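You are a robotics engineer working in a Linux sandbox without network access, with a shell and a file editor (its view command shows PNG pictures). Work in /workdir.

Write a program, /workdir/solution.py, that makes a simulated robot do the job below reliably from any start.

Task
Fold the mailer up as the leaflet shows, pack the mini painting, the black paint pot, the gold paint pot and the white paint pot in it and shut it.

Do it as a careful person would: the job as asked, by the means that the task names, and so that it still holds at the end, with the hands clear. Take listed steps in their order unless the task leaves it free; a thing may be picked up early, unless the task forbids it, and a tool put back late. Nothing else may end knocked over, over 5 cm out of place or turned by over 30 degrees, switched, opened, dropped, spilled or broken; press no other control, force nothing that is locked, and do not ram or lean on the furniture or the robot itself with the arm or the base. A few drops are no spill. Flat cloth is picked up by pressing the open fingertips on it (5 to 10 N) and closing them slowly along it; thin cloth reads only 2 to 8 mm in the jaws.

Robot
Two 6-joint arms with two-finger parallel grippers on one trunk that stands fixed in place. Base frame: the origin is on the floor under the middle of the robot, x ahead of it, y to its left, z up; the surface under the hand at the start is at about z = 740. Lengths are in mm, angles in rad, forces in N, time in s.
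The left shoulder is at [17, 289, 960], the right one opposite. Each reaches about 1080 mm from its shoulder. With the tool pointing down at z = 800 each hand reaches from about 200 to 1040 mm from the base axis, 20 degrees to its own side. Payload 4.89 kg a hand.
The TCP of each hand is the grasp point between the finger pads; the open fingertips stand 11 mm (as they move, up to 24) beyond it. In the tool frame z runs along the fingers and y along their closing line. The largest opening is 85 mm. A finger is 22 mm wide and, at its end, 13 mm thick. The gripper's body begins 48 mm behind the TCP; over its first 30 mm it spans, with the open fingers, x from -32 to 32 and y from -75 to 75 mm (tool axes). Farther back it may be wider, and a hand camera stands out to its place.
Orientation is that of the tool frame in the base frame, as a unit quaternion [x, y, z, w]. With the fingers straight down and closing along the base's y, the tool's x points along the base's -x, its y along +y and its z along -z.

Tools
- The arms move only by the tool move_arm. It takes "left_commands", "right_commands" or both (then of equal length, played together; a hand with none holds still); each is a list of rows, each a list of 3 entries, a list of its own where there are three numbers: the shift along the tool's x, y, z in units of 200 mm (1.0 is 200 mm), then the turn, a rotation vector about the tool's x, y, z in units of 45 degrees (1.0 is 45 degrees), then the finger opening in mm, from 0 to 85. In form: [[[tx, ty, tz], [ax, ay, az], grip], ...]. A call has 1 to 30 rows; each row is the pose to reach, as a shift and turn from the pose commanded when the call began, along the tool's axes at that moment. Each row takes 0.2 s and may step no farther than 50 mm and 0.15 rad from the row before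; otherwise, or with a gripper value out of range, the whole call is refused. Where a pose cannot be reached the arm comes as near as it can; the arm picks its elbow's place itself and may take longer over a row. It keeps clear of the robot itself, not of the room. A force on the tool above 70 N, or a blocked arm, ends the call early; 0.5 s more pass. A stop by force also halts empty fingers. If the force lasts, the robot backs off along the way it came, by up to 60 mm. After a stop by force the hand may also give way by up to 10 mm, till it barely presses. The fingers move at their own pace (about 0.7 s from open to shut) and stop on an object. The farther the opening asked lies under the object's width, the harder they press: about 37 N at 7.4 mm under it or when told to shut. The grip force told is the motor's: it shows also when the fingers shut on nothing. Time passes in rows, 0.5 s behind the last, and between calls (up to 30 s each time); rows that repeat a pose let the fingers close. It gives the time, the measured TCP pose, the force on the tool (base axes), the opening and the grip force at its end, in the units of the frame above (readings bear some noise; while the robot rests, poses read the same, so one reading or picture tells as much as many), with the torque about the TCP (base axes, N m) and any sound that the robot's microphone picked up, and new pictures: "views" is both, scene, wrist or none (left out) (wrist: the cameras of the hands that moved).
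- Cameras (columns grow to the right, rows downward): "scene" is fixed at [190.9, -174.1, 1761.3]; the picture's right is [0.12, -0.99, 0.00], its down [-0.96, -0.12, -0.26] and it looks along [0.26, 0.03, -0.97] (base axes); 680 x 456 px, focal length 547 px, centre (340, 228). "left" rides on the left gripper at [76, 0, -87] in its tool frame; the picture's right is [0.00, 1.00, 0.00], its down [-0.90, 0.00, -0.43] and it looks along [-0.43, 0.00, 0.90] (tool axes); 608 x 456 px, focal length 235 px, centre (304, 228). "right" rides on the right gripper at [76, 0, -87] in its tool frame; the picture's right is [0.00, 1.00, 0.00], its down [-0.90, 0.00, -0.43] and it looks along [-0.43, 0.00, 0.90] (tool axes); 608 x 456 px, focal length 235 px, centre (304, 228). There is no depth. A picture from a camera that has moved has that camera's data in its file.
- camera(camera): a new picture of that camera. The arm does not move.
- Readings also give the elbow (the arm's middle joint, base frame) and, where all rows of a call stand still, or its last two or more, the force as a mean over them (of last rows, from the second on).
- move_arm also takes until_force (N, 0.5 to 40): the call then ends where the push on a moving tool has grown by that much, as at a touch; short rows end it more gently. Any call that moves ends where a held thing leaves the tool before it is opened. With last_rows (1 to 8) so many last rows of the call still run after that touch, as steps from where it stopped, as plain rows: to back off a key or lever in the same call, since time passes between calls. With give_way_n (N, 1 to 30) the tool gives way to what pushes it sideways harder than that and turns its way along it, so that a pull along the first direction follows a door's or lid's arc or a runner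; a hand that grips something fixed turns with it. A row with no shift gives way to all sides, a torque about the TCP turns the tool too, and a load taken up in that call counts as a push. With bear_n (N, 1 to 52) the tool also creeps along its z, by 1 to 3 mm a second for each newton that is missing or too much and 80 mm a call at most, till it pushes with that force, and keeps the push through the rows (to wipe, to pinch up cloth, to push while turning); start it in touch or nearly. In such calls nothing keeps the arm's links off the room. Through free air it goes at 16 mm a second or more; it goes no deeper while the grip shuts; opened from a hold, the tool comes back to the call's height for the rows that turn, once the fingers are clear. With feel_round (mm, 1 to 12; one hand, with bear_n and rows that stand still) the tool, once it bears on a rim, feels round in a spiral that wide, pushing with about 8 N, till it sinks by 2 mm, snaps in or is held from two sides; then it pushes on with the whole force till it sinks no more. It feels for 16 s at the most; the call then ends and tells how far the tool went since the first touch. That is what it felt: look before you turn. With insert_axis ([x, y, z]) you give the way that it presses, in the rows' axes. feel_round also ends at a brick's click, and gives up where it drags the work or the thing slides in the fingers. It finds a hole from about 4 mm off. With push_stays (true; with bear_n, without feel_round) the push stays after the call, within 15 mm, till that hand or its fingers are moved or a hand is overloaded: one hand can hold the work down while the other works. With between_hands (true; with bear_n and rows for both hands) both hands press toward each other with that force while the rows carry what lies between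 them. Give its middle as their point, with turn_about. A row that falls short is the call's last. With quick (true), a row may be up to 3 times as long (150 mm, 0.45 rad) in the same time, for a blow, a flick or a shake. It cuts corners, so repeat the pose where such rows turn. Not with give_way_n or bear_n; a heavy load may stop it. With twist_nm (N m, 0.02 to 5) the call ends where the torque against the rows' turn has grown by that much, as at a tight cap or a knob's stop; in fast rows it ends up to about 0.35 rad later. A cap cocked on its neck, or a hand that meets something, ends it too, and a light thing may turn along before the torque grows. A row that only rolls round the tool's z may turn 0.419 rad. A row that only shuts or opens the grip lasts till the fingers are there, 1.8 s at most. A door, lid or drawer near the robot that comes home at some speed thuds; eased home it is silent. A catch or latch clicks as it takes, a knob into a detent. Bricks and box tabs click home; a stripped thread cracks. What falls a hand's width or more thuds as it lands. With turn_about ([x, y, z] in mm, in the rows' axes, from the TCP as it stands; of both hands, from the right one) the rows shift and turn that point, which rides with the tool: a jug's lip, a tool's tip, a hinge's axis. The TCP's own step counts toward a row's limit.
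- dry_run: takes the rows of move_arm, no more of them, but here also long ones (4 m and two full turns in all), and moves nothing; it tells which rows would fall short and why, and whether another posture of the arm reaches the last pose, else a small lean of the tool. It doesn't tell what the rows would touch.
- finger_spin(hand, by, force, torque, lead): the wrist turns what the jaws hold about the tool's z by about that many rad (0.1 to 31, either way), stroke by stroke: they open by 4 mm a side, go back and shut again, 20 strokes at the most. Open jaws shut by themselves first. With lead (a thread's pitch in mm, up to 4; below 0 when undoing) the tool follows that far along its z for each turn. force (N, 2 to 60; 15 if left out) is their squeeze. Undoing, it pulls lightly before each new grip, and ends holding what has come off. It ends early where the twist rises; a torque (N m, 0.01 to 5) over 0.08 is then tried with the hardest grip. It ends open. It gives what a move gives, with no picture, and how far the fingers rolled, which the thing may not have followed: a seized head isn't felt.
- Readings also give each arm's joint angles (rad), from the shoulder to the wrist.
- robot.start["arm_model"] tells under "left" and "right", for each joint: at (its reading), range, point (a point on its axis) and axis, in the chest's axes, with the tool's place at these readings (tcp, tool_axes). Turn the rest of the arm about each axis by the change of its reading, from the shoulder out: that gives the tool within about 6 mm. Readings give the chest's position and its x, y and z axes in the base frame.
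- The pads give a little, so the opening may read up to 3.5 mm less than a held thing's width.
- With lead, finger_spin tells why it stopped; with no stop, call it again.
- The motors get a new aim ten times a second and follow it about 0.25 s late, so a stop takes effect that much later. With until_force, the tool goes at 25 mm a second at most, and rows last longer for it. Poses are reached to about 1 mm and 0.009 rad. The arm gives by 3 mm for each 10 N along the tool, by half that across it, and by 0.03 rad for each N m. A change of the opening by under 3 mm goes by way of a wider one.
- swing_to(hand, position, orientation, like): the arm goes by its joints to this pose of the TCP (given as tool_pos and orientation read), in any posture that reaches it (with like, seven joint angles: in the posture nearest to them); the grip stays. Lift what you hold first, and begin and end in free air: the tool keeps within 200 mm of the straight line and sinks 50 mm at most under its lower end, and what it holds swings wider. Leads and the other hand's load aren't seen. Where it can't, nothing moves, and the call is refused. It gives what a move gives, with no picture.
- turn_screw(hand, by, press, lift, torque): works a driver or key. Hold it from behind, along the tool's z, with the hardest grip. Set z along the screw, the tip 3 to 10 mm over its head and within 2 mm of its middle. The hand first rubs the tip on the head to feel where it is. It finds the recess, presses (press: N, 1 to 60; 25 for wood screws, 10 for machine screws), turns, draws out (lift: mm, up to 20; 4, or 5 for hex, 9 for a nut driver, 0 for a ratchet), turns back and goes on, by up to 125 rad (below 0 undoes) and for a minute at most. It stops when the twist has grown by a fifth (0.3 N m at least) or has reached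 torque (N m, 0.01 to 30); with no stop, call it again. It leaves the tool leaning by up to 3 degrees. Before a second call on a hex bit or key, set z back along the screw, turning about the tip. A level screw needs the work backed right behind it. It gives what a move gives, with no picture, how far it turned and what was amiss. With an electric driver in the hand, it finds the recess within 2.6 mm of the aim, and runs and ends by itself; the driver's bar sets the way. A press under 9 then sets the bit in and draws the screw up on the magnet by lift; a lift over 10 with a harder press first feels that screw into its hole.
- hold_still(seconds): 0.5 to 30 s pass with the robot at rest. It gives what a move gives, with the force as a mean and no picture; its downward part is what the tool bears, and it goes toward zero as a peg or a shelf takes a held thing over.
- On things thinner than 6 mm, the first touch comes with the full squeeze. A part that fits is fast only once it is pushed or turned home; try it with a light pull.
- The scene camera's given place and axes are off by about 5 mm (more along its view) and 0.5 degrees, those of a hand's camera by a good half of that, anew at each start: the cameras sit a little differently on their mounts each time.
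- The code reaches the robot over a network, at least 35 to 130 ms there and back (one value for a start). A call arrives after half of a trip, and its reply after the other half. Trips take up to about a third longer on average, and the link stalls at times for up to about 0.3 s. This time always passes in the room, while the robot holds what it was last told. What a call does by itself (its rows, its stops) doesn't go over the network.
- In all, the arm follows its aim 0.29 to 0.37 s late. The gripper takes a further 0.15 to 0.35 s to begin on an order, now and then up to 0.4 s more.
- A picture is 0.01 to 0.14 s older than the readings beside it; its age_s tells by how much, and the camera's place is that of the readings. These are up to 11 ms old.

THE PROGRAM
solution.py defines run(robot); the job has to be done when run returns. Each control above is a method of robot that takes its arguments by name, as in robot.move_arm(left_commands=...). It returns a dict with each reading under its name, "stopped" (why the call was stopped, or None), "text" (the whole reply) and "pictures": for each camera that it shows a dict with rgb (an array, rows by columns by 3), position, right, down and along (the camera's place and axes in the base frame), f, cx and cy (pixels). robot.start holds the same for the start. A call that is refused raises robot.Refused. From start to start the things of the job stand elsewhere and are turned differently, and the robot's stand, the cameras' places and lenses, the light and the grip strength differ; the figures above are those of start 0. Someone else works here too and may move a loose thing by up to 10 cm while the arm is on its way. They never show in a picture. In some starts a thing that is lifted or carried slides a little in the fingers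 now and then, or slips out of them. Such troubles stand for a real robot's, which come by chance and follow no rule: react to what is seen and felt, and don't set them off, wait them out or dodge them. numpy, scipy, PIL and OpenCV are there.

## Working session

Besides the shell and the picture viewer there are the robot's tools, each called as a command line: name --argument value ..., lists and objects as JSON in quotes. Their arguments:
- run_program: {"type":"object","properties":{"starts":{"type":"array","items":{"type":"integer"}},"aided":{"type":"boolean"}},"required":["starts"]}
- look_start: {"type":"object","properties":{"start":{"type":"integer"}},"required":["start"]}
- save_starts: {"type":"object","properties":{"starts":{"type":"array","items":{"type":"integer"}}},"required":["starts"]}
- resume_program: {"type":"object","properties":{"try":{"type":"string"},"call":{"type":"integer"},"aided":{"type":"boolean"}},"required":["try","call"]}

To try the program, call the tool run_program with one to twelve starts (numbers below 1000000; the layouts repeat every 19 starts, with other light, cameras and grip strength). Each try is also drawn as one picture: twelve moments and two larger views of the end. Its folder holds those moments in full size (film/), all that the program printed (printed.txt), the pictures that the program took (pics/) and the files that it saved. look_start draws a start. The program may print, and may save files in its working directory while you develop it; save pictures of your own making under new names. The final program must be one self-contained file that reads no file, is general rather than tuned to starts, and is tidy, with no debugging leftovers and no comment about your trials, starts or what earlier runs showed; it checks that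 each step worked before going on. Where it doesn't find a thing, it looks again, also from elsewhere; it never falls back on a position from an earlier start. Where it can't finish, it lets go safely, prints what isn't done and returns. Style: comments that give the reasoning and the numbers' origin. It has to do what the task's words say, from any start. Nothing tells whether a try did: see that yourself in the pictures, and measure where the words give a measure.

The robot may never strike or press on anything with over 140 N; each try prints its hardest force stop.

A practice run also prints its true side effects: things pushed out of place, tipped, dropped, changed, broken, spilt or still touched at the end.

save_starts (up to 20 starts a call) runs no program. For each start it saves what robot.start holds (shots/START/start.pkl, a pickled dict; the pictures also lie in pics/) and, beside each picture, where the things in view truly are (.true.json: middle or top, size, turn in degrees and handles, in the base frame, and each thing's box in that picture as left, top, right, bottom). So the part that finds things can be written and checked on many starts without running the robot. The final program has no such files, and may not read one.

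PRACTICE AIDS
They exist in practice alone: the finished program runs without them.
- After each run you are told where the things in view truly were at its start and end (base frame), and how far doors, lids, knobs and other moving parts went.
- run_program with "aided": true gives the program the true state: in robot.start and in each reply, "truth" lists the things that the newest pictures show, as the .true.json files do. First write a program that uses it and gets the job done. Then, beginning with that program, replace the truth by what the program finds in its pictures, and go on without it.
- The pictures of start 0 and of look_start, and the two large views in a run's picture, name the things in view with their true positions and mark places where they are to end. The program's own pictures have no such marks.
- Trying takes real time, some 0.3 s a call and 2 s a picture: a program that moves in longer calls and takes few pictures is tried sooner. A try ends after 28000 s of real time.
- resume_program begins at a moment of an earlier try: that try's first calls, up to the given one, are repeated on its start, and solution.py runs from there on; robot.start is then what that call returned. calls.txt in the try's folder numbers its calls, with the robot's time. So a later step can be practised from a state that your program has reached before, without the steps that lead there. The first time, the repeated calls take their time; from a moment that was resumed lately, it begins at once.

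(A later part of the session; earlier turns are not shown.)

run_program --starts '[38,42,43,44,46,49,53,54]' --aided true

```text
start 38: the program ran to its end; ended at 45 s after 29 calls; force stops 1, the hardest at 70 N; side effects: mailer is still touched; mailer front is still touched; picture: runs/040_start38/film.png
truly, at the start (base frame, mm): mailer middle [518.0, 117.0, 741.0], turned -112.0 degrees; mini painting middle [540.0, -307.0, 754.0], turned -49.0 degrees; mailer inside top [522.0, 115.0, 743.0], turned -112.0 degrees; black paint pot middle [434.0, -268.0, 758.0], turned -61.0 degrees; gold paint pot middle [496.0, -221.0, 758.0], turned -52.0 degrees; white paint pot middle [558.0, -173.0, 758.0], turned -43.0 degrees; mailer back wall middle [592.0, 88.0, 741.0], turned to -0.0 degrees (shut 90.0, open 0.0); mailer right back ear middle [550.0, -14.0, 741.0], turned to 0.0 degrees (shut 90.0, open 0.0); mailer lid middle [664.0, 59.0, 741.0], turned to -0.0 degrees (shut 90.0, open 0.0); mailer right outer wall middle [475.0, 7.0, 741.0], turned to -0.0 degrees (shut 90.0, open 0.0); mailer front wall middle [445.0, 146.0, 741.0], turned to 0.0 degrees (shut 90.0, open 0.0); small goods board middle [528.0, -259.0, 743.0], turned -53.0 degrees; mailer left back ear middle [631.0, 190.0, 741.0], turned to 0.0 degrees (shut 90.0, open 0.0); mailer left outer wall middle [562.0, 227.0, 741.0], turned to -0.0 degrees (shut 90.0, open 0.0); mailer right wall top middle [463.0, -22.0, 741.0], turned to -0.0 degrees (shut 90.0, open 0.0); mailer right lid wing middle [628.0, -34.0, 741.0], turned to 0.0 degrees (shut 90.0, open 0.0)
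truly, at the end (base frame, mm): mailer middle [523.0, 276.0, 741.0], turned -102.0 degrees; mini painting middle [540.0, -307.0, 754.0], turned -49.0 degrees; mailer inside top [527.0, 275.0, 743.0], turned -102.0 degrees; black paint pot middle [434.0, -268.0, 758.0], turned -61.0 degrees; gold paint pot middle [496.0, -221.0, 758.0], turned -52.0 degrees; white paint pot middle [558.0, -173.0, 758.0], turned -43.0 degrees; mailer front wall middle [447.0, 293.0, 742.0], turned to 0.2 degrees (shut 90.0, open 0.0); mailer back wall middle [601.0, 259.0, 742.0], turned to 0.1 degrees (shut 90.0, open 0.0); mailer left outer wall middle [549.0, 392.0, 742.0], turned to 0.4 degrees (shut 90.0, open 0.0); mailer left front ear middle [471.0, 400.0, 742.0], turned to 0.7 degrees (shut 90.0, open 0.0); mailer left back ear middle [623.0, 367.0, 742.0], turned to 0.5 degrees (shut 90.0, open 0.0); mailer left wall top middle [555.0, 422.0, 742.0], turned to 0.1 degrees (shut 90.0, open 0.0); mailer right outer wall middle [498.0, 160.0, 742.0], turned to 0.2 degrees (shut 90.0, open 0.0); mailer right front ear middle [424.0, 185.0, 742.0], turned to 0.1 degrees (shut 90.0, open 0.0); mailer right back ear middle [576.0, 152.0, 742.0], turned to 0.7 degrees (shut 90.0, open 0.0); mailer left inner wall middle [562.0, 451.0, 742.0], turned to 0.1 degrees (shut 90.0, open 0.0)
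truly, parts that move: mailer back wall turns from 90 (shut) to 0 (open) degrees: -0 at the start, -0 to 0.1 on the way, 0.1 at the end; mailer right back ear turns from 90 (shut) to 0 (open) degrees: 0 at the start, 0 to 0.7 on the way, 0.7 at the end; mailer lid turns from 90 (shut) to 0 (open) degrees: -0 at the start, -0 to -0 on the way, 0 at the end; mailer right outer wall turns from 90 (shut) to 0 (open) degrees: -0 at the start, -0 to 0.2 on the way, 0.2 at the end; mailer front wall turns from 90 (shut) to 0 (open) degrees: 0 at the start, 0 to 0.2 on the way, 0.2 at the end; mailer left back ear turns from 90 (shut) to 0 (open) degrees: 0 at the start, 0 to 0.5 on the way, 0.5 at the end; mailer left outer wall turns from 90 (shut) to 0 (open) degrees: -0 at the start, -0 to 0.4 on the way, 0.4 at the end; mailer right wall top turns from 90 (shut) to 0 (open) degrees: -0 at the start, -0 to -0 on the way, -0 at the end

start 42: the program ran to its end; ended at 17 s after 13 calls; force stops 1, the hardest at 70 N; side effects: mailer is still touched; mailer back is still touched; picture: runs/040_start42/film.png
truly, at the start (base frame, mm): mailer middle [423.0, 306.0, 741.0], turned -108.0 degrees; mini painting middle [483.0, -173.0, 754.0], turned 169.0 degrees; mailer inside top [426.0, 305.0, 743.0], turned -108.0 degrees; black paint pot middle [590.0, -139.0, 758.0], turned 157.0 degrees; gold paint pot middle [570.0, -215.0, 758.0], turned 166.0 degrees; white paint pot middle [550.0, -290.0, 758.0], turned 175.0 degrees; mailer leaflet middle [788.0, -50.0, 873.0], turned -92.0 degrees; small goods board middle [521.0, -204.0, 743.0], turned 165.0 degrees; mailer lid middle [571.0, 257.0, 741.0], turned to -0.0 degrees (shut 90.0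, open 0.0); mailer back wall middle [498.0, 281.0, 741.0], turned to -0.0 degrees (shut 90.0, open 0.0); mailer left lid wing middle [603.0, 351.0, 741.0], turned to 0.0 degrees (shut 90.0, open 0.0); mailer left back ear middle [531.0, 386.0, 741.0], turned to 0.0 degrees (shut 90.0, open 0.0); mailer tuck flap middle [641.0, 234.0, 741.0], turned to -0.0 degrees (shut 90.0, open 0.0); mailer right lid wing middle [540.0, 162.0, 741.0], turned to 0.0 degrees (shut 90.0, open 0.0); mailer right back ear middle [462.0, 177.0, 741.0], turned to 0.0 degrees (shut 90.0, open 0.0); mailer left outer wall middle [460.0, 418.0, 741.0], turned to -0.0 degrees (shut 90.0, open 0.0)
truly, at the end (base frame, mm): mailer middle [432.0, 309.0, 741.0], turned -107.0 degrees; mini painting middle [483.0, -173.0, 754.0], turned 169.0 degrees; mailer inside top [436.0, 308.0, 743.0], turned -107.0 degrees; black paint pot middle [590.0, -139.0, 758.0], turned 157.0 degrees; gold paint pot middle [570.0, -215.0, 758.0], turned 166.0 degrees; white paint pot middle [550.0, -290.0, 758.0], turned 175.0 degrees; mailer back wall middle [508.0, 287.0, 741.0], turned to -0.0 degrees (shut 90.0, open 0.0); mailer front wall middle [357.0, 332.0, 742.0], turned to 0.3 degrees (shut 90.0, open 0.0); mailer left outer wall middle [466.0, 423.0, 742.0], turned to 0.3 degrees (shut 90.0, open 0.0); mailer left back ear middle [538.0, 392.0, 742.0], turned to 0.1 degrees (shut 90.0, open 0.0); mailer right outer wall middle [398.0, 196.0, 742.0], turned to 0.2 degrees (shut 90.0, open 0.0); mailer right back ear middle [475.0, 182.0, 742.0], turned to 0.1 degrees (shut 90.0, open 0.0); mailer lid middle [582.0, 264.0, 742.0], turned to 0.1 degrees (shut 90.0, open 0.0); mailer left front ear middle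 [389.0, 437.0, 742.0], turned to 0.3 degrees (shut 90.0, open 0.0); mailer left wall top middle [475.0, 452.0, 742.0], turned to -0.0 degrees (shut 90.0, open 0.0); mailer right front ear middle [326.0, 227.0, 742.0], turned to 0.1 degrees (shut 90.0, open 0.0)
truly, parts that move: mailer lid turns from 90 (shut) to 0 (open) degrees: -0 at the start, -0 to 0.1 on the way, 0.1 at the end; mailer back wall turns from 90 (shut) to 0 (open) degrees: -0 at the start, -0 to -0 on the way, -0 at the end; mailer left lid wing turns from 90 (shut) to 0 (open) degrees: 0 at the start, 0 to 0 on the way, 0 at the end; mailer left back ear turns from 90 (shut) to 0 (open) degrees: 0 at the start, 0 to 0.1 on the way, 0.1 at the end; mailer tuck flap turns from 90 (shut) to 0 (open) degrees: -0 at the start, -0 to -0 on the way, -0 at the end; mailer right lid wing turns from 90 (shut) to 0 (open) degrees: 0 at the start, 0 to 0 on the way, 0 at the end; mailer right back ear turns from 90 (shut) to 0 (open) degrees: 0 at the start, 0 to 0.1 on the way, 0.1 at the end; mailer left outer wall turns from 90 (shut) to 0 (open) degrees: -0 at the start, -0 to 0.3 on the way, 0.3 at the end

start 43: the program ran to its end; ended at 17 s after 13 calls; force stops 1, the hardest at 70 N; side effects: mailer is still touched; mailer back is still touched; picture: runs/040_start43/film.png
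truly, at the start (base frame, mm): mailer middle [538.0, 280.0, 741.0], turned -94.0 degrees; mini painting middle [596.0, -216.0, 754.0], turned -137.0 degrees; mailer inside top [542.0, 280.0, 743.0], turned -94.0 degrees; black paint pot middle [633.0, -110.0, 758.0], turned -149.0 degrees; gold paint pot middle [682.0, -171.0, 758.0], turned -140.0 degrees; white paint pot middle [731.0, -232.0, 758.0], turned -131.0 degrees; small goods board middle [644.0, -204.0, 743.0], turned -141.0 degrees; mailer back wall middle [617.0, 275.0, 741.0], turned to -0.0 degrees (shut 90.0, open 0.0); mailer lid middle [694.0, 270.0, 741.0], turned to -0.0 degrees (shut 90.0, open 0.0); mailer right lid wing middle [688.0, 171.0, 741.0], turned to 0.0 degrees (shut 90.0, open 0.0); mailer right back ear middle [608.0, 166.0, 741.0], turned to 0.0 degrees (shut 90.0, open 0.0); mailer leaflet middle [929.0, -99.0, 873.0], turned -88.0 degrees; mailer tuck flap middle [767.0, 266.0, 741.0], turned to -0.0 degrees (shut 90.0, open 0.0); mailer left lid wing middle [701.0, 369.0, 741.0], turned to 0.0 degrees (shut 90.0, open 0.0); mailer left back ear middle [622.0, 385.0, 741.0], turned to 0.0 degrees (shut 90.0, open 0.0); mailer right outer wall middle [530.0, 162.0, 741.0], turned to -0.0 degrees (shut 90.0, open 0.0)
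truly, at the end (base frame, mm): mailer middle [554.0, 298.0, 741.0], turned -94.0 degrees; mini painting middle [596.0, -216.0, 754.0], turned -137.0 degrees; mailer inside top [558.0, 298.0, 743.0], turned -94.0 degrees; black paint pot middle [633.0, -110.0, 758.0], turned -149.0 degrees; gold paint pot middle [682.0, -171.0, 758.0], turned -140.0 degrees; white paint pot middle [731.0, -232.0, 758.0], turned -131.0 degrees; mailer back wall middle [633.0, 292.0, 741.0], turned to 0.0 degrees (shut 90.0, open 0.0); mailer front wall middle [476.0, 304.0, 742.0], turned to 0.5 degrees (shut 90.0, open 0.0); mailer left back ear middle [640.0, 402.0, 742.0], turned to 0.1 degrees (shut 90.0, open 0.0); mailer left outer wall middle [563.0, 416.0, 742.0], turned to 0.7 degrees (shut 90.0, open 0.0); mailer right back ear middle [624.0, 183.0, 742.0], turned to 0.2 degrees (shut 90.0, open 0.0); mailer right outer wall middle [546.0, 180.0, 742.0], turned to 0.4 degrees (shut 90.0, open 0.0); mailer lid middle [710.0, 286.0, 742.0], turned to 0.0 degrees (shut 90.0, open 0.0); mailer left wall top middle [565.0, 447.0, 742.0], turned to -0.0 degrees (shut 90.0, open 0.0); mailer left front ear middle [485.0, 413.0, 742.0], turned to 0.5 degrees (shut 90.0, open 0.0); mailer right front ear middle [469.0, 194.0, 742.0], turned to 0.3 degrees (shut 90.0, open 0.0)
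truly, parts that move: mailer back wall turns from 90 (shut) to 0 (open) degrees: -0 at the start, -0 to -0 on the way, 0 at the end; mailer lid turns from 90 (shut) to 0 (open) degrees: -0 at the start, -0 to -0 on the way, 0 at the end; mailer right lid wing turns from 90 (shut) to 0 (open) degrees: 0 at the start, 0 to 0 on the way, 0 at the end; mailer right back ear turns from 90 (shut) to 0 (open) degrees: 0 at the start, 0 to 0.2 on the way, 0.2 at the end; mailer tuck flap turns from 90 (shut) to 0 (open) degrees: -0 at the start, -0 to -0 on the way, -0 at the end; mailer left lid wing turns from 90 (shut) to 0 (open) degrees: 0 at the start, 0 to 0 on the way, 0 at the end; mailer left back ear turns from 90 (shut) to 0 (open) degrees: 0 at the start, 0 to 0.1 on the way, 0.1 at the end; mailer right outer wall turns from 90 (shut) to 0 (open) degrees: -0 at the start, -0 to 0.4 on the way, 0.4 at the end

start 44: the program ran to its end; ended at 40 s after 28 calls; force stops 1, the hardest at 70 N; side effects: mailer is still touched; picture: runs/040_start44/film.png
truly, at the start (base frame, mm): mailer middle [423.0, 220.0, 741.0], turned -60.0 degrees; mini painting middle [389.0, -158.0, 754.0], turned -162.0 degrees; mailer inside top [426.0, 222.0, 743.0], turned -60.0 degrees; black paint pot middle [468.0, -77.0, 758.0], turned -174.0 degrees; gold paint pot middle [486.0, -153.0, 758.0], turned -165.0 degrees; white paint pot middle [504.0, -229.0, 758.0], turned -156.0 degrees; mailer lid middle [558.0, 298.0, 741.0], turned to -0.0 degrees (shut 90.0, open 0.0); mailer tuck flap middle [622.0, 335.0, 741.0], turned to -0.0 degrees (shut 90.0, open 0.0); mailer back wall middle [491.0, 260.0, 741.0], turned to -0.0 degrees (shut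 90.0, open 0.0); mailer left lid wing middle [509.0, 385.0, 741.0], turned to 0.0 degrees (shut 90.0, open 0.0); mailer right lid wing middle [608.0, 212.0, 741.0], turned to 0.0 degrees (shut 90.0, open 0.0); mailer left back ear middle [435.0, 354.0, 741.0], turned to 0.0 degrees (shut 90.0, open 0.0); mailer right back ear middle [545.0, 164.0, 741.0], turned to 0.0 degrees (shut 90.0, open 0.0); small goods board middle [438.0, -167.0, 743.0], turned -166.0 degrees; mailer left outer wall middle [364.0, 323.0, 741.0], turned to -0.0 degrees (shut 90.0, open 0.0); mailer right outer wall middle [482.0, 117.0, 741.0], turned to -0.0 degrees (shut 90.0, open 0.0)
truly, at the end (base frame, mm): mailer middle [479.0, 284.0, 741.0], turned -60.0 degrees; mini painting middle [389.0, -158.0, 754.0], turned -162.0 degrees; mailer inside top [482.0, 286.0, 743.0], turned -60.0 degrees; black paint pot middle [468.0, -77.0, 758.0], turned -174.0 degrees; gold paint pot middle [486.0, -153.0, 758.0], turned -165.0 degrees; white paint pot middle [504.0, -229.0, 758.0], turned -156.0 degrees; mailer back wall middle [548.0, 323.0, 742.0], turned to 0.0 degrees (shut 90.0, open 0.0); mailer front wall middle [410.0, 245.0, 742.0], turned to 0.5 degrees (shut 90.0, open 0.0); mailer left outer wall middle [420.0, 387.0, 742.0], turned to 0.2 degrees (shut 90.0, open 0.0); mailer left back ear middle [492.0, 418.0, 742.0], turned to 0.5 degrees (shut 90.0, open 0.0); mailer right back ear middle [600.0, 227.0, 742.0], turned to 0.7 degrees (shut 90.0, open 0.0); mailer right outer wall middle [537.0, 181.0, 742.0], turned to 0.5 degrees (shut 90.0, open 0.0); mailer lid middle [615.0, 361.0, 742.0], turned to -0.1 degrees (shut 90.0, open 0.0); mailer left wall top middle [405.0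, 414.0, 742.0], turned to 0.0 degrees (shut 90.0, open 0.0); mailer left front ear middle [357.0, 341.0, 742.0], turned to 0.3 degrees (shut 90.0, open 0.0); mailer right front ear middle [465.0, 150.0, 742.0], turned to 0.0 degrees (shut 90.0, open 0.0)
truly, parts that move: mailer lid turns from 90 (shut) to 0 (open) degrees: -0 at the start, -0.1 to 0.1 on the way, -0.1 at the end; mailer tuck flap turns from 90 (shut) to 0 (open) degrees: -0 at the start, -0 to -0 on the way, 0 at the end; mailer back wall turns from 90 (shut) to 0 (open) degrees: -0 at the start, -0 to -0 on the way, 0 at the end; mailer left lid wing turns from 90 (shut) to 0 (open) degrees: 0 at the start, 0 to 0.2 on the way, 0.2 at the end; mailer right lid wing turns from 90 (shut) to 0 (open) degrees: 0 at the start, 0 to 0.3 on the way, 0.3 at the end; mailer left back ear turns from 90 (shut) to 0 (open) degrees: 0 at the start, 0 to 0.5 on the way, 0.5 at the end; mailer right back ear turns from 90 (shut) to 0 (open) degrees: 0 at the start, 0 to 0.7 on the way, 0.7 at the end; mailer left outer wall turns from 90 (shut) to 0 (open) degrees: -0 at the start, -0 to 0.3 on the way, 0.2 at the end

start 46: the program ran to its end; ended at 18 s after 14 calls; force stops 1, the hardest at 70 N; side effects: mailer is still touched; mailer back is still touched; picture: runs/040_start46/film.png
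truly, at the start (base frame, mm): mailer middle [447.0, 303.0, 741.0], turned -114.0 degrees; mini painting middle [492.0, -113.0, 754.0], turned -102.0 degrees; mailer inside top [450.0, 302.0, 743.0], turned -114.0 degrees; black paint pot middle [460.0, -5.0, 758.0], turned -114.0 degrees; gold paint pot middle [535.0, -26.0, 758.0], turned -105.0 degrees; white paint pot middle [610.0, -47.0, 758.0], turned -96.0 degrees; mailer leaflet middle [795.0, -105.0, 873.0], turned -90.0 degrees; small goods board middle [523.0, -75.0, 743.0], turned -106.0 degrees; mailer left lid wing middle [631.0, 331.0, 741.0], turned to 0.0 degrees (shut 90.0, open 0.0); mailer left back ear middle [562.0, 372.0, 741.0], turned to 0.0 degrees (shut 90.0, open 0.0); mailer left inner wall middle [519.0, 467.0, 741.0], turned to -0.0 degrees (shut 90.0, open 0.0); mailer left wall top middle [507.0, 440.0, 741.0], turned to -0.0 degrees (shut 90.0, open 0.0); mailer left outer wall middle [495.0, 412.0, 741.0], turned to -0.0 degrees (shut 90.0, open 0.0); mailer lid middle [590.0, 240.0, 741.0], turned to -0.0 degrees (shut 90.0, open 0.0); mailer tuck flap middle [657.0, 210.0, 741.0], turned to -0.0 degrees (shut 90.0, open 0.0); mailer back wall middle [519.0, 271.0, 741.0], turned to -0.0 degrees (shut 90.0, open 0.0)
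truly, at the end (base frame, mm): mailer middle [451.0, 308.0, 741.0], turned -113.0 degrees; mini painting middle [492.0, -113.0, 754.0], turned -102.0 degrees; mailer inside top [455.0, 307.0, 743.0], turned -113.0 degrees; black paint pot middle [460.0, -5.0, 758.0], turned -114.0 degrees; gold paint pot middle [535.0, -26.0, 758.0], turned -105.0 degrees; white paint pot middle [610.0, -47.0, 758.0], turned -96.0 degrees; mailer back wall middle [525.0, 278.0, 741.0], turned to -0.0 degrees (shut 90.0, open 0.0); mailer front wall middle [379.0, 339.0, 742.0], turned to 0.6 degrees (shut 90.0, open 0.0); mailer left outer wall middle [497.0, 418.0, 742.0], turned to 0.6 degrees (shut 90.0, open 0.0); mailer left back ear middle [565.0, 380.0, 742.0], turned to 0.2 degrees (shut 90.0, open 0.0); mailer right outer wall middle [406.0, 199.0, 742.0], turned to 0.4 degrees (shut 90.0, open 0.0); mailer right back ear middle [481.0, 177.0, 742.0], turned to 0.0 degrees (shut 90.0, open 0.0); mailer left front ear middle [422.0, 440.0, 742.0], turned to 0.5 degrees (shut 90.0, open 0.0); mailer left wall top middle [509.0, 446.0, 742.0], turned to -0.0 degrees (shut 90.0, open 0.0); mailer lid middle [596.0, 249.0, 742.0], turned to 0.0 degrees (shut 90.0, open 0.0); mailer right front ear middle [338.0, 237.0, 742.0], turned to 0.1 degrees (shut 90.0, open 0.0)
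truly, parts that move: mailer left lid wing turns from 90 (shut) to 0 (open) degrees: 0 at the start, 0 to 0 on the way, 0 at the end; mailer left back ear turns from 90 (shut) to 0 (open) degrees: 0 at the start, 0 to 0.2 on the way, 0.2 at the end; mailer left inner wall turns from 90 (shut) to 0 (open) degrees: -0 at the start, -0 to -0 on the way, -0 at the end; mailer left wall top turns from 90 (shut) to 0 (open) degrees: -0 at the start, -0 to -0 on the way, -0 at the end; mailer left outer wall turns from 90 (shut) to 0 (open) degrees: -0 at the start, -0 to 0.6 on the way, 0.6 at the end; mailer lid turns from 90 (shut) to 0 (open) degrees: -0 at the start, -0 to -0 on the way, 0 at the end; mailer tuck flap turns from 90 (shut) to 0 (open) degrees: -0 at the start, -0 to -0 on the way, -0 at the end; mailer back wall turns from 90 (shut) to 0 (open) degrees: -0 at the start, -0 to -0 on the way, -0 at the end

start 49: the program ran to its end; ended at 78 s after 54 calls; force stops 0; side effects: none; picture: runs/040_start49/film.png
truly, at the start (base frame, mm): mailer middle [813.0, 202.0, 741.0], turned -30.0 degrees; mini painting middle [787.0, -124.0, 754.0], turned 157.0 degrees; mailer inside top [815.0, 205.0, 743.0], turned -30.0 degrees; black paint pot middle [899.0, -114.0, 758.0], turned 145.0 degrees; gold paint pot middle [863.0, -183.0, 758.0], turned 154.0 degrees; white paint pot middle [827.0, -253.0, 758.0], turned 163.0 degrees; mailer left inner wall middle [657.0, 291.0, 741.0], turned to -0.0 degrees (shut 90.0, open 0.0); mailer left wall top middle [683.0, 276.0, 741.0], turned to -0.0 degrees (shut 90.0, open 0.0); mailer left outer wall middle [710.0, 261.0, 741.0], turned to -0.0 degrees (shut 90.0, open 0.0);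 mailer left front ear middle [679.0, 189.0, 741.0], turned to -0.0 degrees (shut 90.0, open 0.0); mailer left back ear middle [756.0, 324.0, 741.0], turned to 0.0 degrees (shut 90.0, open 0.0); mailer left lid wing middle [805.0, 387.0, 741.0], turned to 0.0 degrees (shut 90.0, open 0.0); mailer front wall middle [773.0, 133.0, 741.0], turned to 0.0 degrees (shut 90.0, open 0.0); small goods board middle [818.0, -162.0, 743.0], turned 153.0 degrees; mailer back wall middle [852.0, 270.0, 741.0], turned to -0.0 degrees (shut 90.0, open 0.0); mailer lid middle [891.0, 337.0, 741.0], turned to -0.0 degrees (shut 90.0, open 0.0)
truly, at the end (base frame, mm): mailer middle [783.0, 167.0, 742.0], turned -27.0 degrees; mini painting middle [787.0, -124.0, 754.0], turned 157.0 degrees; mailer inside top [785.0, 170.0, 743.0], turned -27.0 degrees; black paint pot middle [899.0, -114.0, 758.0], turned 145.0 degrees; gold paint pot middle [863.0, -183.0, 758.0], turned 154.0 degrees; white paint pot middle [827.0, -253.0, 758.0], turned 163.0 degrees; mailer left back ear middle [720.0, 286.0, 742.0], turned to 0.3 degrees (shut 90.0, open 0.0); small goods board middle [818.0, -162.0, 743.0], turned 153.0 degrees; mailer left lid wing middle [765.0, 352.0, 742.0], turned to 0.4 degrees (shut 90.0, open 0.0); mailer left outer wall middle [677.0, 221.0, 742.0], turned to 0.5 degrees (shut 90.0, open 0.0); mailer left wall top middle [650.0, 235.0, 742.0], turned to 0.1 degrees (shut 90.0, open 0.0); mailer back wall middle [819.0, 237.0, 742.0], turned to 0.0 degrees (shut 90.0, open 0.0); mailer left inner wall middle [623.0, 248.0, 742.0], turned to 0.0 degrees (shut 90.0, open 0.0); mailer lid middle [854.0, 306.0, 742.0], turned to -0.0 degrees (shut 90.0, open 0.0); mailer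 left front ear middle [650.0, 147.0, 742.0], turned to 0.8 degrees (shut 90.0, open 0.0); mailer tuck flap middle [887.0, 372.0, 742.0], turned to 0.0 degrees (shut 90.0, open 0.0)
truly, parts that move: mailer left inner wall turns from 90 (shut) to 0 (open) degrees: -0 at the start, -0 to -0 on the way, 0 at the end; mailer left wall top turns from 90 (shut) to 0 (open) degrees: -0 at the start, -0 to 0.2 on the way, 0.1 at the end; mailer left outer wall turns from 90 (shut) to 0 (open) degrees: -0 at the start, -0 to 0.6 on the way, 0.5 at the end; mailer left front ear turns from 90 (shut) to 0 (open) degrees: -0 at the start, -0 to 0.8 on the way, 0.8 at the end; mailer left back ear turns from 90 (shut) to 0 (open) degrees: 0 at the start, 0 to 0.6 on the way, 0.3 at the end; mailer left lid wing turns from 90 (shut) to 0 (open) degrees: 0 at the start, 0 to 0.4 on the way, 0.4 at the end; mailer front wall turns from 90 (shut) to 0 (open) degrees: 0 at the start, 0 to 0 on the way, 0 at the end; mailer back wall turns from 90 (shut) to 0 (open) degrees: -0 at the start, -0 to -0 on the way, 0 at the end

start 53: the program ran to its end; ended at 645 s after 413 calls; force stops 0; side effects: mailer lid is still touched; mailer flap is still touched; mailer right side is still touched; picture: runs/040_start53/film.png
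truly, at the start (base frame, mm): mailer middle [552.0, 179.0, 741.0], turned 6.0 degrees; mini painting middle [541.0, -166.0, 754.0], turned -79.0 degrees; mailer inside top [551.0, 183.0, 743.0], turned 6.0 degrees; black paint pot middle [470.0, -79.0, 758.0], turned -91.0 degrees; gold paint pot middle [547.0, -70.0, 758.0], turned -82.0 degrees; white paint pot middle [625.0, -60.0, 758.0], turned -73.0 degrees; small goods board middle [555.0, -119.0, 743.0], turned -83.0 degrees; mailer back wall middle [543.0, 258.0, 741.0], turned to -0.0 degrees (shut 90.0, open 0.0); mailer left back ear middle [434.0, 245.0, 741.0], turned to 0.0 degrees (shut 90.0, open 0.0); mailer left outer wall middle [434.0, 167.0, 741.0], turned to -0.0 degrees (shut 90.0, open 0.0); mailer front wall middle [560.0, 101.0, 741.0], turned to 0.0 degrees (shut 90.0, open 0.0); mailer left wall top middle [403.0, 163.0, 741.0], turned to -0.0 degrees (shut 90.0, open 0.0); mailer lid middle [535.0, 335.0, 741.0], turned to -0.0 degrees (shut 90.0, open 0.0); mailer left front ear middle [451.0, 90.0, 741.0], turned to -0.0 degrees (shut 90.0, open 0.0); mailer left lid wing middle [436.0, 325.0, 741.0], turned to 0.0 degrees (shut 90.0, open 0.0); mailer right back ear middle [653.0, 268.0, 741.0], turned to 0.0 degrees (shut 90.0, open 0.0)
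truly, at the end (base frame, mm): mailer middle [451.0, 426.0, 792.0], turned -50.0 degrees; mini painting middle [430.0, 466.0, 808.0], turned 39.0 degrees; mailer inside top [454.0, 428.0, 795.0], turned -50.0 degrees; black paint pot middle [472.0, 406.0, 806.0], turned -55.0 degrees; gold paint pot middle [401.0, 434.0, 795.0], turned -45.0 degrees; white paint pot middle [438.0, 389.0, 793.0], turned -38.0 degrees; mailer right outer wall middle [503.0, 349.0, 814.0], turned to 89.5 degrees (shut 90.0, open 0.0); mailer right inner wall middle [498.0, 354.0, 815.0], turned to 92.3 degrees (shut 90.0, open 0.0); mailer tuck flap middle [473.0, 436.0, 938.0], turned to 172.0 degrees (shut 90.0, open 0.0); mailer right wall top middle [494.0, 344.0, 840.0], turned to 86.9 degrees (shut 90.0, open 0.0); mailer right back ear middle [524.0, 371.0, 826.0], turned to 89.6 degrees (shut 90.0, open 0.0); mailer lid middle [477.0, 440.0, 913.0], turned to -7.3 degrees (shut 90.0, open 0.0); mailer left lid wing middle [410.0, 489.0, 915.0], turned to 87.4 degrees (shut 90.0, open 0.0); mailer right lid wing middle [513.0, 367.0, 908.0], turned to 88.4 degrees (shut 90.0, open 0.0); mailer front wall middle [407.0, 388.0, 799.0], turned to 89.7 degrees (shut 90.0, open 0.0); mailer back wall middle [484.0, 451.0, 837.0], turned to 83.2 degrees (shut 90.0, open 0.0)
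truly, parts that move: mailer back wall turns from 90 (shut) to 0 (open) degrees: -0 at the start, -0 to 148.2 on the way, 83.2 at the end; mailer left back ear turns from 90 (shut) to 0 (open) degrees: 0 at the start, -27.8 to 164.5 on the way, 89.4 at the end; mailer left outer wall turns from 90 (shut) to 0 (open) degrees: -0 at the start, -0.2 to 90.7 on the way, 89.5 at the end; mailer front wall turns from 90 (shut) to 0 (open) degrees: 0 at the start, 0 to 142.9 on the way, 89.7 at the end; mailer left wall top turns from 90 (shut) to 0 (open) degrees: -0 at the start, -0 to 94.5 on the way, 81.8 at the end; mailer lid turns from 90 (shut) to 0 (open) degrees: -0 at the start, -7.3 to 84 on the way, -7.3 at the end; mailer left front ear turns from 90 (shut) to 0 (open) degrees: -0 at the start, -18.6 to 167.9 on the way, 89.4 at the end; mailer left lid wing turns from 90 (shut) to 0 (open) degrees: 0 at the start, 0 to 149.2 on the way, 87.4 at the end

start 54: the program ran to its end; ended at 14 s after 13 calls; force stops 1, the hardest at 70 N; side effects: mailer is still touched; mailer front is still touched; picture: runs/040_start54/film.png
truly, at the start (base frame, mm): mailer middle [602.0, 217.0, 741.0], turned -67.0 degrees; mini painting middle [602.0, -194.0, 754.0], turned 98.0 degrees; mailer inside top [606.0, 219.0, 743.0], turned -67.0 degrees; black paint pot middle [668.0, -285.0, 758.0], turned 86.0 degrees; gold paint pot middle [590.0, -290.0, 758.0], turned 95.0 degrees; white paint pot middle [512.0, -295.0, 758.0], turned 104.0 degrees; small goods board middle [585.0, -240.0, 743.0], turned 94.0 degrees; mailer front wall middle [530.0, 187.0, 741.0], turned to 0.0 degrees (shut 90.0, open 0.0); mailer left front ear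 middle [488.0, 288.0, 741.0], turned to -0.0 degrees (shut 90.0, open 0.0); mailer left outer wall middle [556.0, 327.0, 741.0], turned to -0.0 degrees (shut 90.0, open 0.0); mailer right front ear middle [574.0, 86.0, 741.0], turned to -0.0 degrees (shut 90.0, open 0.0); mailer left wall top middle [544.0, 355.0, 741.0], turned to -0.0 degrees (shut 90.0, open 0.0); mailer back wall middle [675.0, 248.0, 741.0], turned to -0.0 degrees (shut 90.0, open 0.0); mailer left inner wall middle [532.0, 383.0, 741.0], turned to -0.0 degrees (shut 90.0, open 0.0); mailer right outer wall middle [649.0, 108.0, 741.0], turned to -0.0 degrees (shut 90.0, open 0.0); mailer left back ear middle [631.0, 349.0, 741.0], turned to 0.0 degrees (shut 90.0, open 0.0)
truly, at the end (base frame, mm): mailer middle [583.0, 238.0, 741.0], turned -68.0 degrees; mini painting middle [602.0, -194.0, 754.0], turned 98.0 degrees; mailer inside top [587.0, 239.0, 743.0], turned -68.0 degrees; black paint pot middle [668.0, -285.0, 758.0], turned 86.0 degrees; gold paint pot middle [590.0, -290.0, 758.0], turned 95.0 degrees; white paint pot middle [512.0, -295.0, 758.0], turned 104.0 degrees; mailer front wall middle [510.0, 208.0, 742.0], turned to 0.5 degrees (shut 90.0, open 0.0); mailer back wall middle [657.0, 267.0, 742.0], turned to 0.1 degrees (shut 90.0, open 0.0); mailer left outer wall middle [539.0, 348.0, 742.0], turned to 0.4 degrees (shut 90.0, open 0.0); mailer left front ear middle [471.0, 311.0, 742.0], turned to 0.6 degrees (shut 90.0, open 0.0); mailer left back ear middle [615.0, 368.0, 742.0], turned to 0.6 degrees (shut 90.0, open 0.0); mailer right outer wall middle [627.0, 127.0, 742.0], turned to 0.5 degrees (shut 90.0, open 0.0); mailer left wall top middle [528.0, 376.0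, 742.0], turned to -0.0 degrees (shut 90.0, open 0.0); mailer right front ear middle [552.0, 107.0, 742.0], turned to 0.0 degrees (shut 90.0, open 0.0); mailer right back ear middle [696.0, 164.0, 742.0], turned to 0.6 degrees (shut 90.0, open 0.0); mailer right wall top middle [638.0, 99.0, 742.0], turned to 0.0 degrees (shut 90.0, open 0.0)
truly, parts that move: mailer front wall turns from 90 (shut) to 0 (open) degrees: 0 at the start, 0 to 0.5 on the way, 0.5 at the end; mailer left front ear turns from 90 (shut) to 0 (open) degrees: -0 at the start, -0 to 0.6 on the way, 0.6 at the end; mailer left outer wall turns from 90 (shut) to 0 (open) degrees: -0 at the start, -0 to 0.4 on the way, 0.4 at the end; mailer right front ear turns from 90 (shut) to 0 (open) degrees: -0 at the start, -0 to -0 on the way, 0 at the end; mailer left wall top turns from 90 (shut) to 0 (open) degrees: -0 at the start, -0 to -0 on the way, -0 at the end; mailer back wall turns from 90 (shut) to 0 (open) degrees: -0 at the start, -0 to 0.1 on the way, 0.1 at the end; mailer left inner wall turns from 90 (shut) to 0 (open) degrees: -0 at the start, -0 to -0 on the way, -0 at the end; mailer right outer wall turns from 90 (shut) to 0 (open) degrees: -0 at the start, -0 to 0.5 on the way, 0.5 at the end
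```

```bash
cd /workdir; for s in 42 49; do echo == $s; cut -c1-190 runs/040_start$s/log.txt | head -24; done; echo; grep -n "" runs/040_start53/log.txt | wc -l; awk '/pack_all/{f=1} f' runs/040_start53/log.txt | cut -c1-170
```

```text
== 42
3s #1 survey:310 mail@[423 306 741]-108t0 mini@[ 483 -173  754]169t0 blac@[ 590 -139  758]157t0 gold@[ 570 -215  758]166t0 whit@[ 550 -290  758]175t0 | l[520 300 276] g0.2 | r[ 520 -200  276
6s #5 arrive:280  | l[  0  -1 130] g85.4
  SEE 2 arrive:281<drag moved 0 
8s #9 arrive:285  | l[ 1  0 19] g85.4
10s #10 drag:330  | l[0 0 3] g85.4 F[0 1 2]
11s #11 press:292  | l[0 0 2] g85.9 F[ 0 -1  8]
12s #12 press:299  | l[0 0 2] g85.9 F[ 0 -2 12]
   STOP 13 stopped in row 21 (left hand): the force on the tool passed its limit at 70 N (the readings are from after the stop); th
17s #13 drag:335 mail@[432 309 741]-107t0 | l[-14  29   2] g86.0 F[ 1 -1  4]
TROUBLE stopped in row 21 (left hand): the force on the tool passed its limit at 70 N (the readings are from after the stop); the commanded pose is now the measured one
== 49
3s #1 survey:310 mail@[813 202 741]-30t0 mini@[ 787 -124  754]157t0 blac@[ 899 -114  758]145t0 gold@[ 863 -183  758]154t0 whit@[ 827 -253  758]163t0 | l[520 300 276] g0.0 | r[ 520 -199  276]
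7s #5 arrive:280  | l[  1  -2 129] g85.6
  SEE 2 arrive:281<drag moved 0 
9s #9 arrive:285  | l[ 0 -2 18] g85.6
11s #10 drag:330  | l[ 1 -1  3] g85.6
12s #11 press:292  | l[ 1 -1  2] g85.7 F[-2  0  6]
14s #12 press:299  | l[ 1 -1  2] g85.7 F[-2 -2 13]
19s #13 drag:335 mail@[789 185 741]-31t0 | l[-11 -67   2] g86.3 F[-4  5 16]
   STOP 14 stopped in row 3 (left hand): the held thing left the tool; the commanded pose is now the measured one
21s #15 drag:337  | l[-1  0 23] g85.0
25s #16 look:274  | l[-41 141 221] g0.1 | r[ -41 -140  222] g0.0
  SEE 3 look:275<lay_out moved 40 
28s #20 lay_out:393  | r[ 136 -303  220] g0.0
31s #21 arrive:280  | l[  0  -1 130] g85.2
  SEE 4 arrive:281<drag moved 0 
33s #25 arrive:285  | l[ 1 -1 20] g85.2
35s #26 drag:330  | l[0 0 2] g85.2
36s #27 press:292  | l[0 0 2] g85.5 F[1 1 5]
38s #28 press:299  | l[0 0 2] g85.5 F[-4 -1 14]
39s #29 press:299  | l[0 0 2] g85.5 F[-1 -1 15]
44s #30 drag:335 mail@[787 169 741]-28t0 | l[  0 -38   1] g86.8 F[-4  3 14]
   STOP 31 stopped in row 3 (left hand): the held thing left the tool; the commanded pose is now the measured one
47s #32 drag:337  | l[-1 -1 22] g85.1
51s #33 look:274  | l[-41 139 222] g0.0 | r[ -40 -139  219] g0.0

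332
  SEE 27 arrive:281<pack_all moved 0 
396s #244 arrive:285  | l[-110  -20   75] g50.0
397s #245 pack_all:662  | l[-95 -20  67] g50.0
398s #246 press:292  | l[-95 -20  55] g50.0
400s #247 press:299  | l[-96 -19  52] g51.4 F[-2 -1 18]
  SEE 28 pack_all:664<run moved 0 
403s #251 pick:609  | r[476  18 178] g84.9
  SIGHT 29 mini painting True moved 0 
406s #253 pick:613  | r[474  35  74] g84.9
  SIGHT 30 mini painting True moved 0 
407s #255 pick:617  | r[475  35  40] g84.9
409s #256 pick:618  | r[474  35  19] g84.9
411s #257 pick:620  | r[476  35  15] g69.9
417s #258 put_in:629 mini@[-9  1 78]-1t0 | r[-9  0 78] g69.9
  SIGHT 31 mini painting True moved 486 
418s #260 put_in:632 mini@[-8 15 41]-1t0 | r[-9 14 41] g69.9
421s #261 put_in:634 mini@[-8 15 11]-1t0 | r[-8 15 11] g69.9
422s #262 put_in:635 mini@[-7 23 11]-1t0 | r[-8 23 12] g69.9 F[ 1 -1  3]
424s #263 put_in:636  | r[-6 23 11] g73.2 F[3 0 0]
425s #264 put_in:637  | r[-9 21 40] g74.1
426s #265 nudge:643  | r[42 21 41] g0.0
429s #266 nudge:644 mini@[-37  23  11]-1t0 | r[ 9 22 12] g0.0
430s #267 nudge:645  | r[15 22 46] g0.0
431s #268 pack:654  | r[ 11 -46 130] g84.6
  SIGHT 32 mini painting True moved 36 
433s #270 pack:656  | r[200 -46 129] g84.6
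435s #271 pick:609  | r[389 -56 175] g84.6
  SIGHT 33 black paint pot True moved 0 
437s #273 pick:613  | r[388 -38  75] g58.1
  SIGHT 34 black paint pot True moved 0 
438s #275 pick:617  | r[389 -38  44] g58.1
440s #276 pick:618  | r[389 -38  21] g58.1
442s #277 pick:620  | r[390 -36  18] g39.5
447s #278 put_in:629 blac@[28  1 83]-92t0 | r[28  0 83] g39.5
  SIGHT 35 black paint pot True moved 363 
448s #280 put_in:632 blac@[28 19 47]-92t0 | r[27 19 47] g39.5
451s #281 put_in:634 blac@[29 20 15]-92t0 | r[29 19 16] g39.5 F[-3  0  1]
452s #282 put_in:635 mail@[513 306 741]-89t0 blac@[30 26 15]-92t0 | r[29 25 15] g39.5 F[-2 -1  2]
   STOP 283 stopped in row 1 (left hand): the held thing left the tool; the commanded pose is now the measured one
454s #284 put_in:636 lt=82 mail@[511 302 741]-88t0 mini@[-39  22  11]1t0 | r[30 26 15] g44.1
455s #285 put_in:637  | r[29 26 43] g44.1
457s #286 pack:654  | r[ 10 -45 129] g84.7
  SIGHT 36 black paint pot True moved 25 
459s #288 pack:656  | r[200 -45 131] g84.7
461s #289 pick:609  | r[379  20 174] g84.7
  SIGHT 37 gold paint pot True moved 0 
462s #291 pick:613  | r[378  40  74] g57.9
  SIGHT 38 gold paint pot True moved 0 
464s #293 pick:617  | r[379  39  41] g57.9
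465s #294 pick:618  | r[379  39  19] g57.9
467s #295 pick:620  | r[379  40  16] g39.2
472s #296 put_in:629 gold@[-30 -24  85]-83t0 | r[-30 -26  84] g39.2
  SIGHT 39 gold paint pot True moved 414 
474s #298 put_in:632 gold@[-28 -25  47]-83t0 | r[-28 -26  46] g39.2
476s #299 put_in:634 gold@[-30 -24  24]-83t1 | r[-30 -26  23] g39.2 F[ 2 -1  2]
477s #300 put_in:635 blac@[32 27 15]-92t0 gold@[-31 -20  24]-83t1 | r[-31 -21  22] g39.2 F[ 0 -1  2]
479s #301 put_in:636 gold@[-31 -21  15]-83t0 | r[-31 -21  22] g45.0
480s #302 put_in:637  | r[-31 -20  49] g45.0
482s #303 pack:654  | r[ 11 -45 135] g84.8
  SIGHT 40 gold paint pot True moved 3 
483s #305 pack:656  | r[201 -43 133] g84.8
486s #306 pick:609  | r[370 100 175] g84.8
  SIGHT 41 white paint pot True moved 0 
487s #308 pick:613  | r[366 119  77] g58.9
  SIGHT 42 white paint pot True moved 0 
489s #310 pick:617  | r[365 118  44] g58.9
490s #311 pick:618  | r[367 119  21] g58.9
492s #312 pick:620 whit@[366 119  18]-73t0 | r[367 119  18] g39.1
497s #313 put_in:629 whit@[ 28 -24  89]-74t0 | r[ 28 -23  89] g39.1
  SIGHT 43 white paint pot True moved 369 
499s #315 put_in:632 whit@[ 27 -25  52]-74t0 | r[ 28 -24  52] g39.1
501s #316 put_in:634 whit@[ 27 -24  20]-74t0 | r[ 27 -23  21] g39.1
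502s #317 put_in:635 whit@[ 28 -19  19]-74t0 | r[ 28 -18  20] g39.1
504s #318 put_in:636 whit@[ 26 -19  15]-75t0 | r[ 28 -18  20] g43.6
505s #319 put_in:637  | r[ 27 -18  49] g43.9
507s #320 pack:654  | r[ 10 -45 136] g84.4
  SIGHT 44 white paint pot True moved 5 
508s #322 pack:656  | r[200 -46 133] g84.4
509s #323 pack_all:667  | l[-106  -19   80] g50.0
513s #324 look:274  | l[-140  -41  224] g0.1 | r[141 -38 225] g0.0
  SEE 45 look:275<pack_all moved 9 
517s #328 arrive:280  | l[-191  -96  114] g26.1 | r[190  33 116] g46.2
  SEE 46 arrive:281<fold_wing moved 0 
518s #332 arrive:285  | l[-191  -96   96] g26.1 | r[190  33 116] g46.2
520s #333 fold_wing:702  | l[  0 -53  77] g26.1
521s #334 fold_wing:703  | l[  9 -52  37] g26.1
523s #335 fold_wing:704 mail@[513 301 742]-88t0 mini@[-47  26  12]2t0 | l[  9 -52  37] g3.2
524s #336 fold_wing:705  | r[114 115 117] g46.2
528s #337 fold_wing:706 Lid=5 rw=82 | r[ 90  45 117] g46.2 F[ 2  1 -1]
529s #338 fold_wing:707 Lid=2 T=41 rw=126 | r[ 67  43 118] g46.2 F[2 0 0]
531s #339 fold_wing:708 Lid=-1 rw=151 mini@[-48  24  12]2t0 | r[ 51  45 117] g21.9
539s #341 fold_wing:710 B=89 | r[190  34 117] g46.2
540s #342 fold_wing:711 mini@[-46  25  11]2t0 | l[ 10 -52  37] g24.0
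543s #343 fold_wing:712 rw=88 | l[-192  -97   99] g26.2
546s #344 look:274  | l[-142  -35  224] g0.1 | r[140 -45 225] g0.2
  SEE 47 look:275<fold_wing moved 0 
550s #348 arrive:280  | l[-189   34  116] g46.0 | r[191 -97 114] g26.1
  SEE 48 arrive:281<fold_wing moved 0 
551s #352 arrive:285  | l[-189   34  116] g46.0 | r[190 -97  96] g26.1
554s #353 fold_wing:702  | r[  2 -50  78] g26.1
555s #354 fold_wing:703  | r[-10 -51  39] g26.1
556s #355 fold_wing:704 gold@[-41 -19  15]-83t0 whit@[ 17 -19  15]-75t0 | r[-10 -51  39] g2.7
558s #356 fold_wing:705  | l[-115  113  115] g46.0
562s #357 fold_wing:706 Lid=5 lw=82 mini@[-46  26  13]2t1 | l[-91  46 115] g46.0 F[-2  0 -2]
563s #358 fold_wing:707 Lid=2 lw=126 | l[-66  44 115] g46.6 F[-2 -1  0]
565s #359 fold_wing:708 Lid=-0 lw=149 | l[-52  45 116] g22.5
573s #361 fold_wing:710  | l[-190   35  115] g46.4
574s #362 fold_wing:711 mini@[-47  26  11]2t0 | r[-10 -51  39] g24.0
577s #363 fold_wing:712 lw=88 | r[189 -97  95] g26.1
580s #364 look:274  | l[-142  -35  225] g0.0 | r[140 -46 225] g0.2
  SEE 49 look:275<fold_wing moved 1 
583s #368 arrive:280  | r[155 -11 133] g49.7
  SEE 50 arrive:281<shut moved 0 
585s #372 arrive:285  | r[153 -14  82] g49.7
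586s #373 shut:720  | r[ 93 -13  78] g49.7
588s #374 press:292  | r[ 94 -12  56] g49.7
589s #375 press:299  | r[ 93 -11  55] g51.9 F[ 5 -3 17]
591s #376 press:299  | r[ 93 -11  55] g52.8 F[ 7 -2 25]
593s #377 shut:722  | l[-10  28 156] g85.1
596s #378 shut:723 B=91 Lid=49 | l[-11 -53 128] g85.1 F[0 1 2]
598s #379 shut:724  | l[-11 -39 120] g56.3 F[-1  1  2]
599s #380 shut:726  | l[-10 -38 114] g56.8 F[1 2 1]
600s #381 shut:726 T=52 | l[-11 -36 108] g56.3
602s #382 shut:726 T=66 | l[-10 -32 102] g56.3
603s #383 shut:726 T=80 | l[-10 -26  96] g56.6 F[ 0 -2  2]
604s #384 shut:726 T=97 | l[-11 -18  90] g56.6 F[ 1 -2  2]
605s #385 shut:726 T=106 | l[-11 -13  87] g57.4 F[ 0 -2  2]
607s #386 shut:726 T=114 blac@[22 25 15]-92t0 whit@[ 15 -20  15]-75t0 | l[-11  -8  84] g57.7 F[ 1 -2  4]
608s #387 shut:728 Lid=52 | l[-11 -10  80] g57.7 F[ 1 -1  3]
609s #388 shut:728 Lid=56 T=111 | l[-11 -12  76] g58.5 F[2 4 4]
610s #389 shut:728 Lid=60 T=109 | l[-11 -15  73] g58.5 F[1 3 4]
612s #390 shut:729 Lid=68 T=63 mail@[513 303 741]-88t0 gold@[-43 -20  15]-83t0 | l[-11 -31  74] g85.3 F[1 3 3]
614s #391 shut:730 Lid=79 | l[-11 -31  69] g86.2 F[-3  4 10]
   STOP 392 stopped in row 5 (left hand): the held thing left the tool; the commanded pose is now the measured one
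616s #393 shut:731 B=89 Lid=47 T=138 | l[-11  -3  94] g32.4 F[-3 -1 30]
617s #394 shut:732 Lid=72 T=114 | l[-11 -21  74] g41.6 F[-3 -1 20]
619s #395 shut:733 Lid=84 T=110 | l[-11 -22  70] g33.9 F[ 0 -5 12]
626s #397 shut:735 Lid=76 T=117 mail@[515 303 742]-88t0 mini@[-48  27  12]2t0 blac@[22 27 15]-92t0 gold@[-43 -18  15]-83t0 whit@[ 15 -18  15]-75t0 | l[-11 -22  82] g22.1 
627s #398 shut:736 mail@[515 303 743]-88t2 mini@[-48  28  12]2t2 blac@[22 28 16]-92t2 gold@[-43 -18  17]-83t2 whit@[ 15 -17  17]-75t2 | r[ 94  -9 116] g50.3
630s #399 look:274 B=83 Lid=18 T=171 mail@[443 405 812]-50t2 mini@[-159  -76   81]40t2 blac@[-106  -29   85]-53t2 gold@[-126 -108   86]-45t2 whit@[-81 -70  87]-37t2 | l[-
  SEE 51 look:275<shut moved 125 
635s #403 arrive:280 Lid=14 mail@[445 406 809]-50t2 mini@[-46  27  79]40t2 blac@[23 31 83]-53t2 gold@[-41 -18  81]-45t2 whit@[ 17 -17  82]-37t2 | r[158 -11 149] g50.5
  SEE 52 arrive:281<shut moved 2 
636s #407 arrive:285  | r[156 -11  99] g50.5
638s #408 shut:720 mail@[444 410 808]-50t2 mini@[-50  26  79]40t2 blac@[20 30 83]-53t2 gold@[-44 -19  80]-45t2 whit@[ 14 -18  81]-37t2 | r[98 -9 93] g50.5 F[ 2 -1 -1]
639s #409 press:292 Lid=2 mail@[448 417 798]-50t13 mini@[-53  31  74]40t13 blac@[17 35 77]-53t13 gold@[-48 -14  67]-45t13 whit@[ 11 -12  66]-37t13 | r[96 -9 72] g50.5
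641s #410 press:299 Lid=-0 mail@[449 420 796]-50t15 mini@[-54  33  73]40t15 blac@[16 36 76]-53t15 gold@[-49 -11  65]-45t15 whit@[ 10 -10  64]-37t15 | r[95 -8 63] g50.5
642s #411 press:299 Lid=-2 mail@[450 422 795]-50t17 mini@[-55  34  73]39t17 blac@[15 38 75]-53t17 gold@[-50  -9  63]-45t17 whit@[ 9 -8 61]-37t17 | r[93 -8 55] g50.5
644s #412 press:299 Lid=-4 mail@[450 424 793]-50t18 mini@[-56  35  73]39t18 gold@[-50  -9  61]-45t18 whit@[ 8 -6 59]-38t18 | r[92 -9 46] g50.5
645s #413 press:299 Lid=-7 mail@[451 426 792]-50t21 mini@[-56  27  68]39t21 blac@[17 21 66]-55t21 gold@[-50 -16  55]-45t21 whit@[  9 -16  53]-38t21 | r[91 -8 37] g50.5
TROUBLE the mailer is not under the holding hand
```

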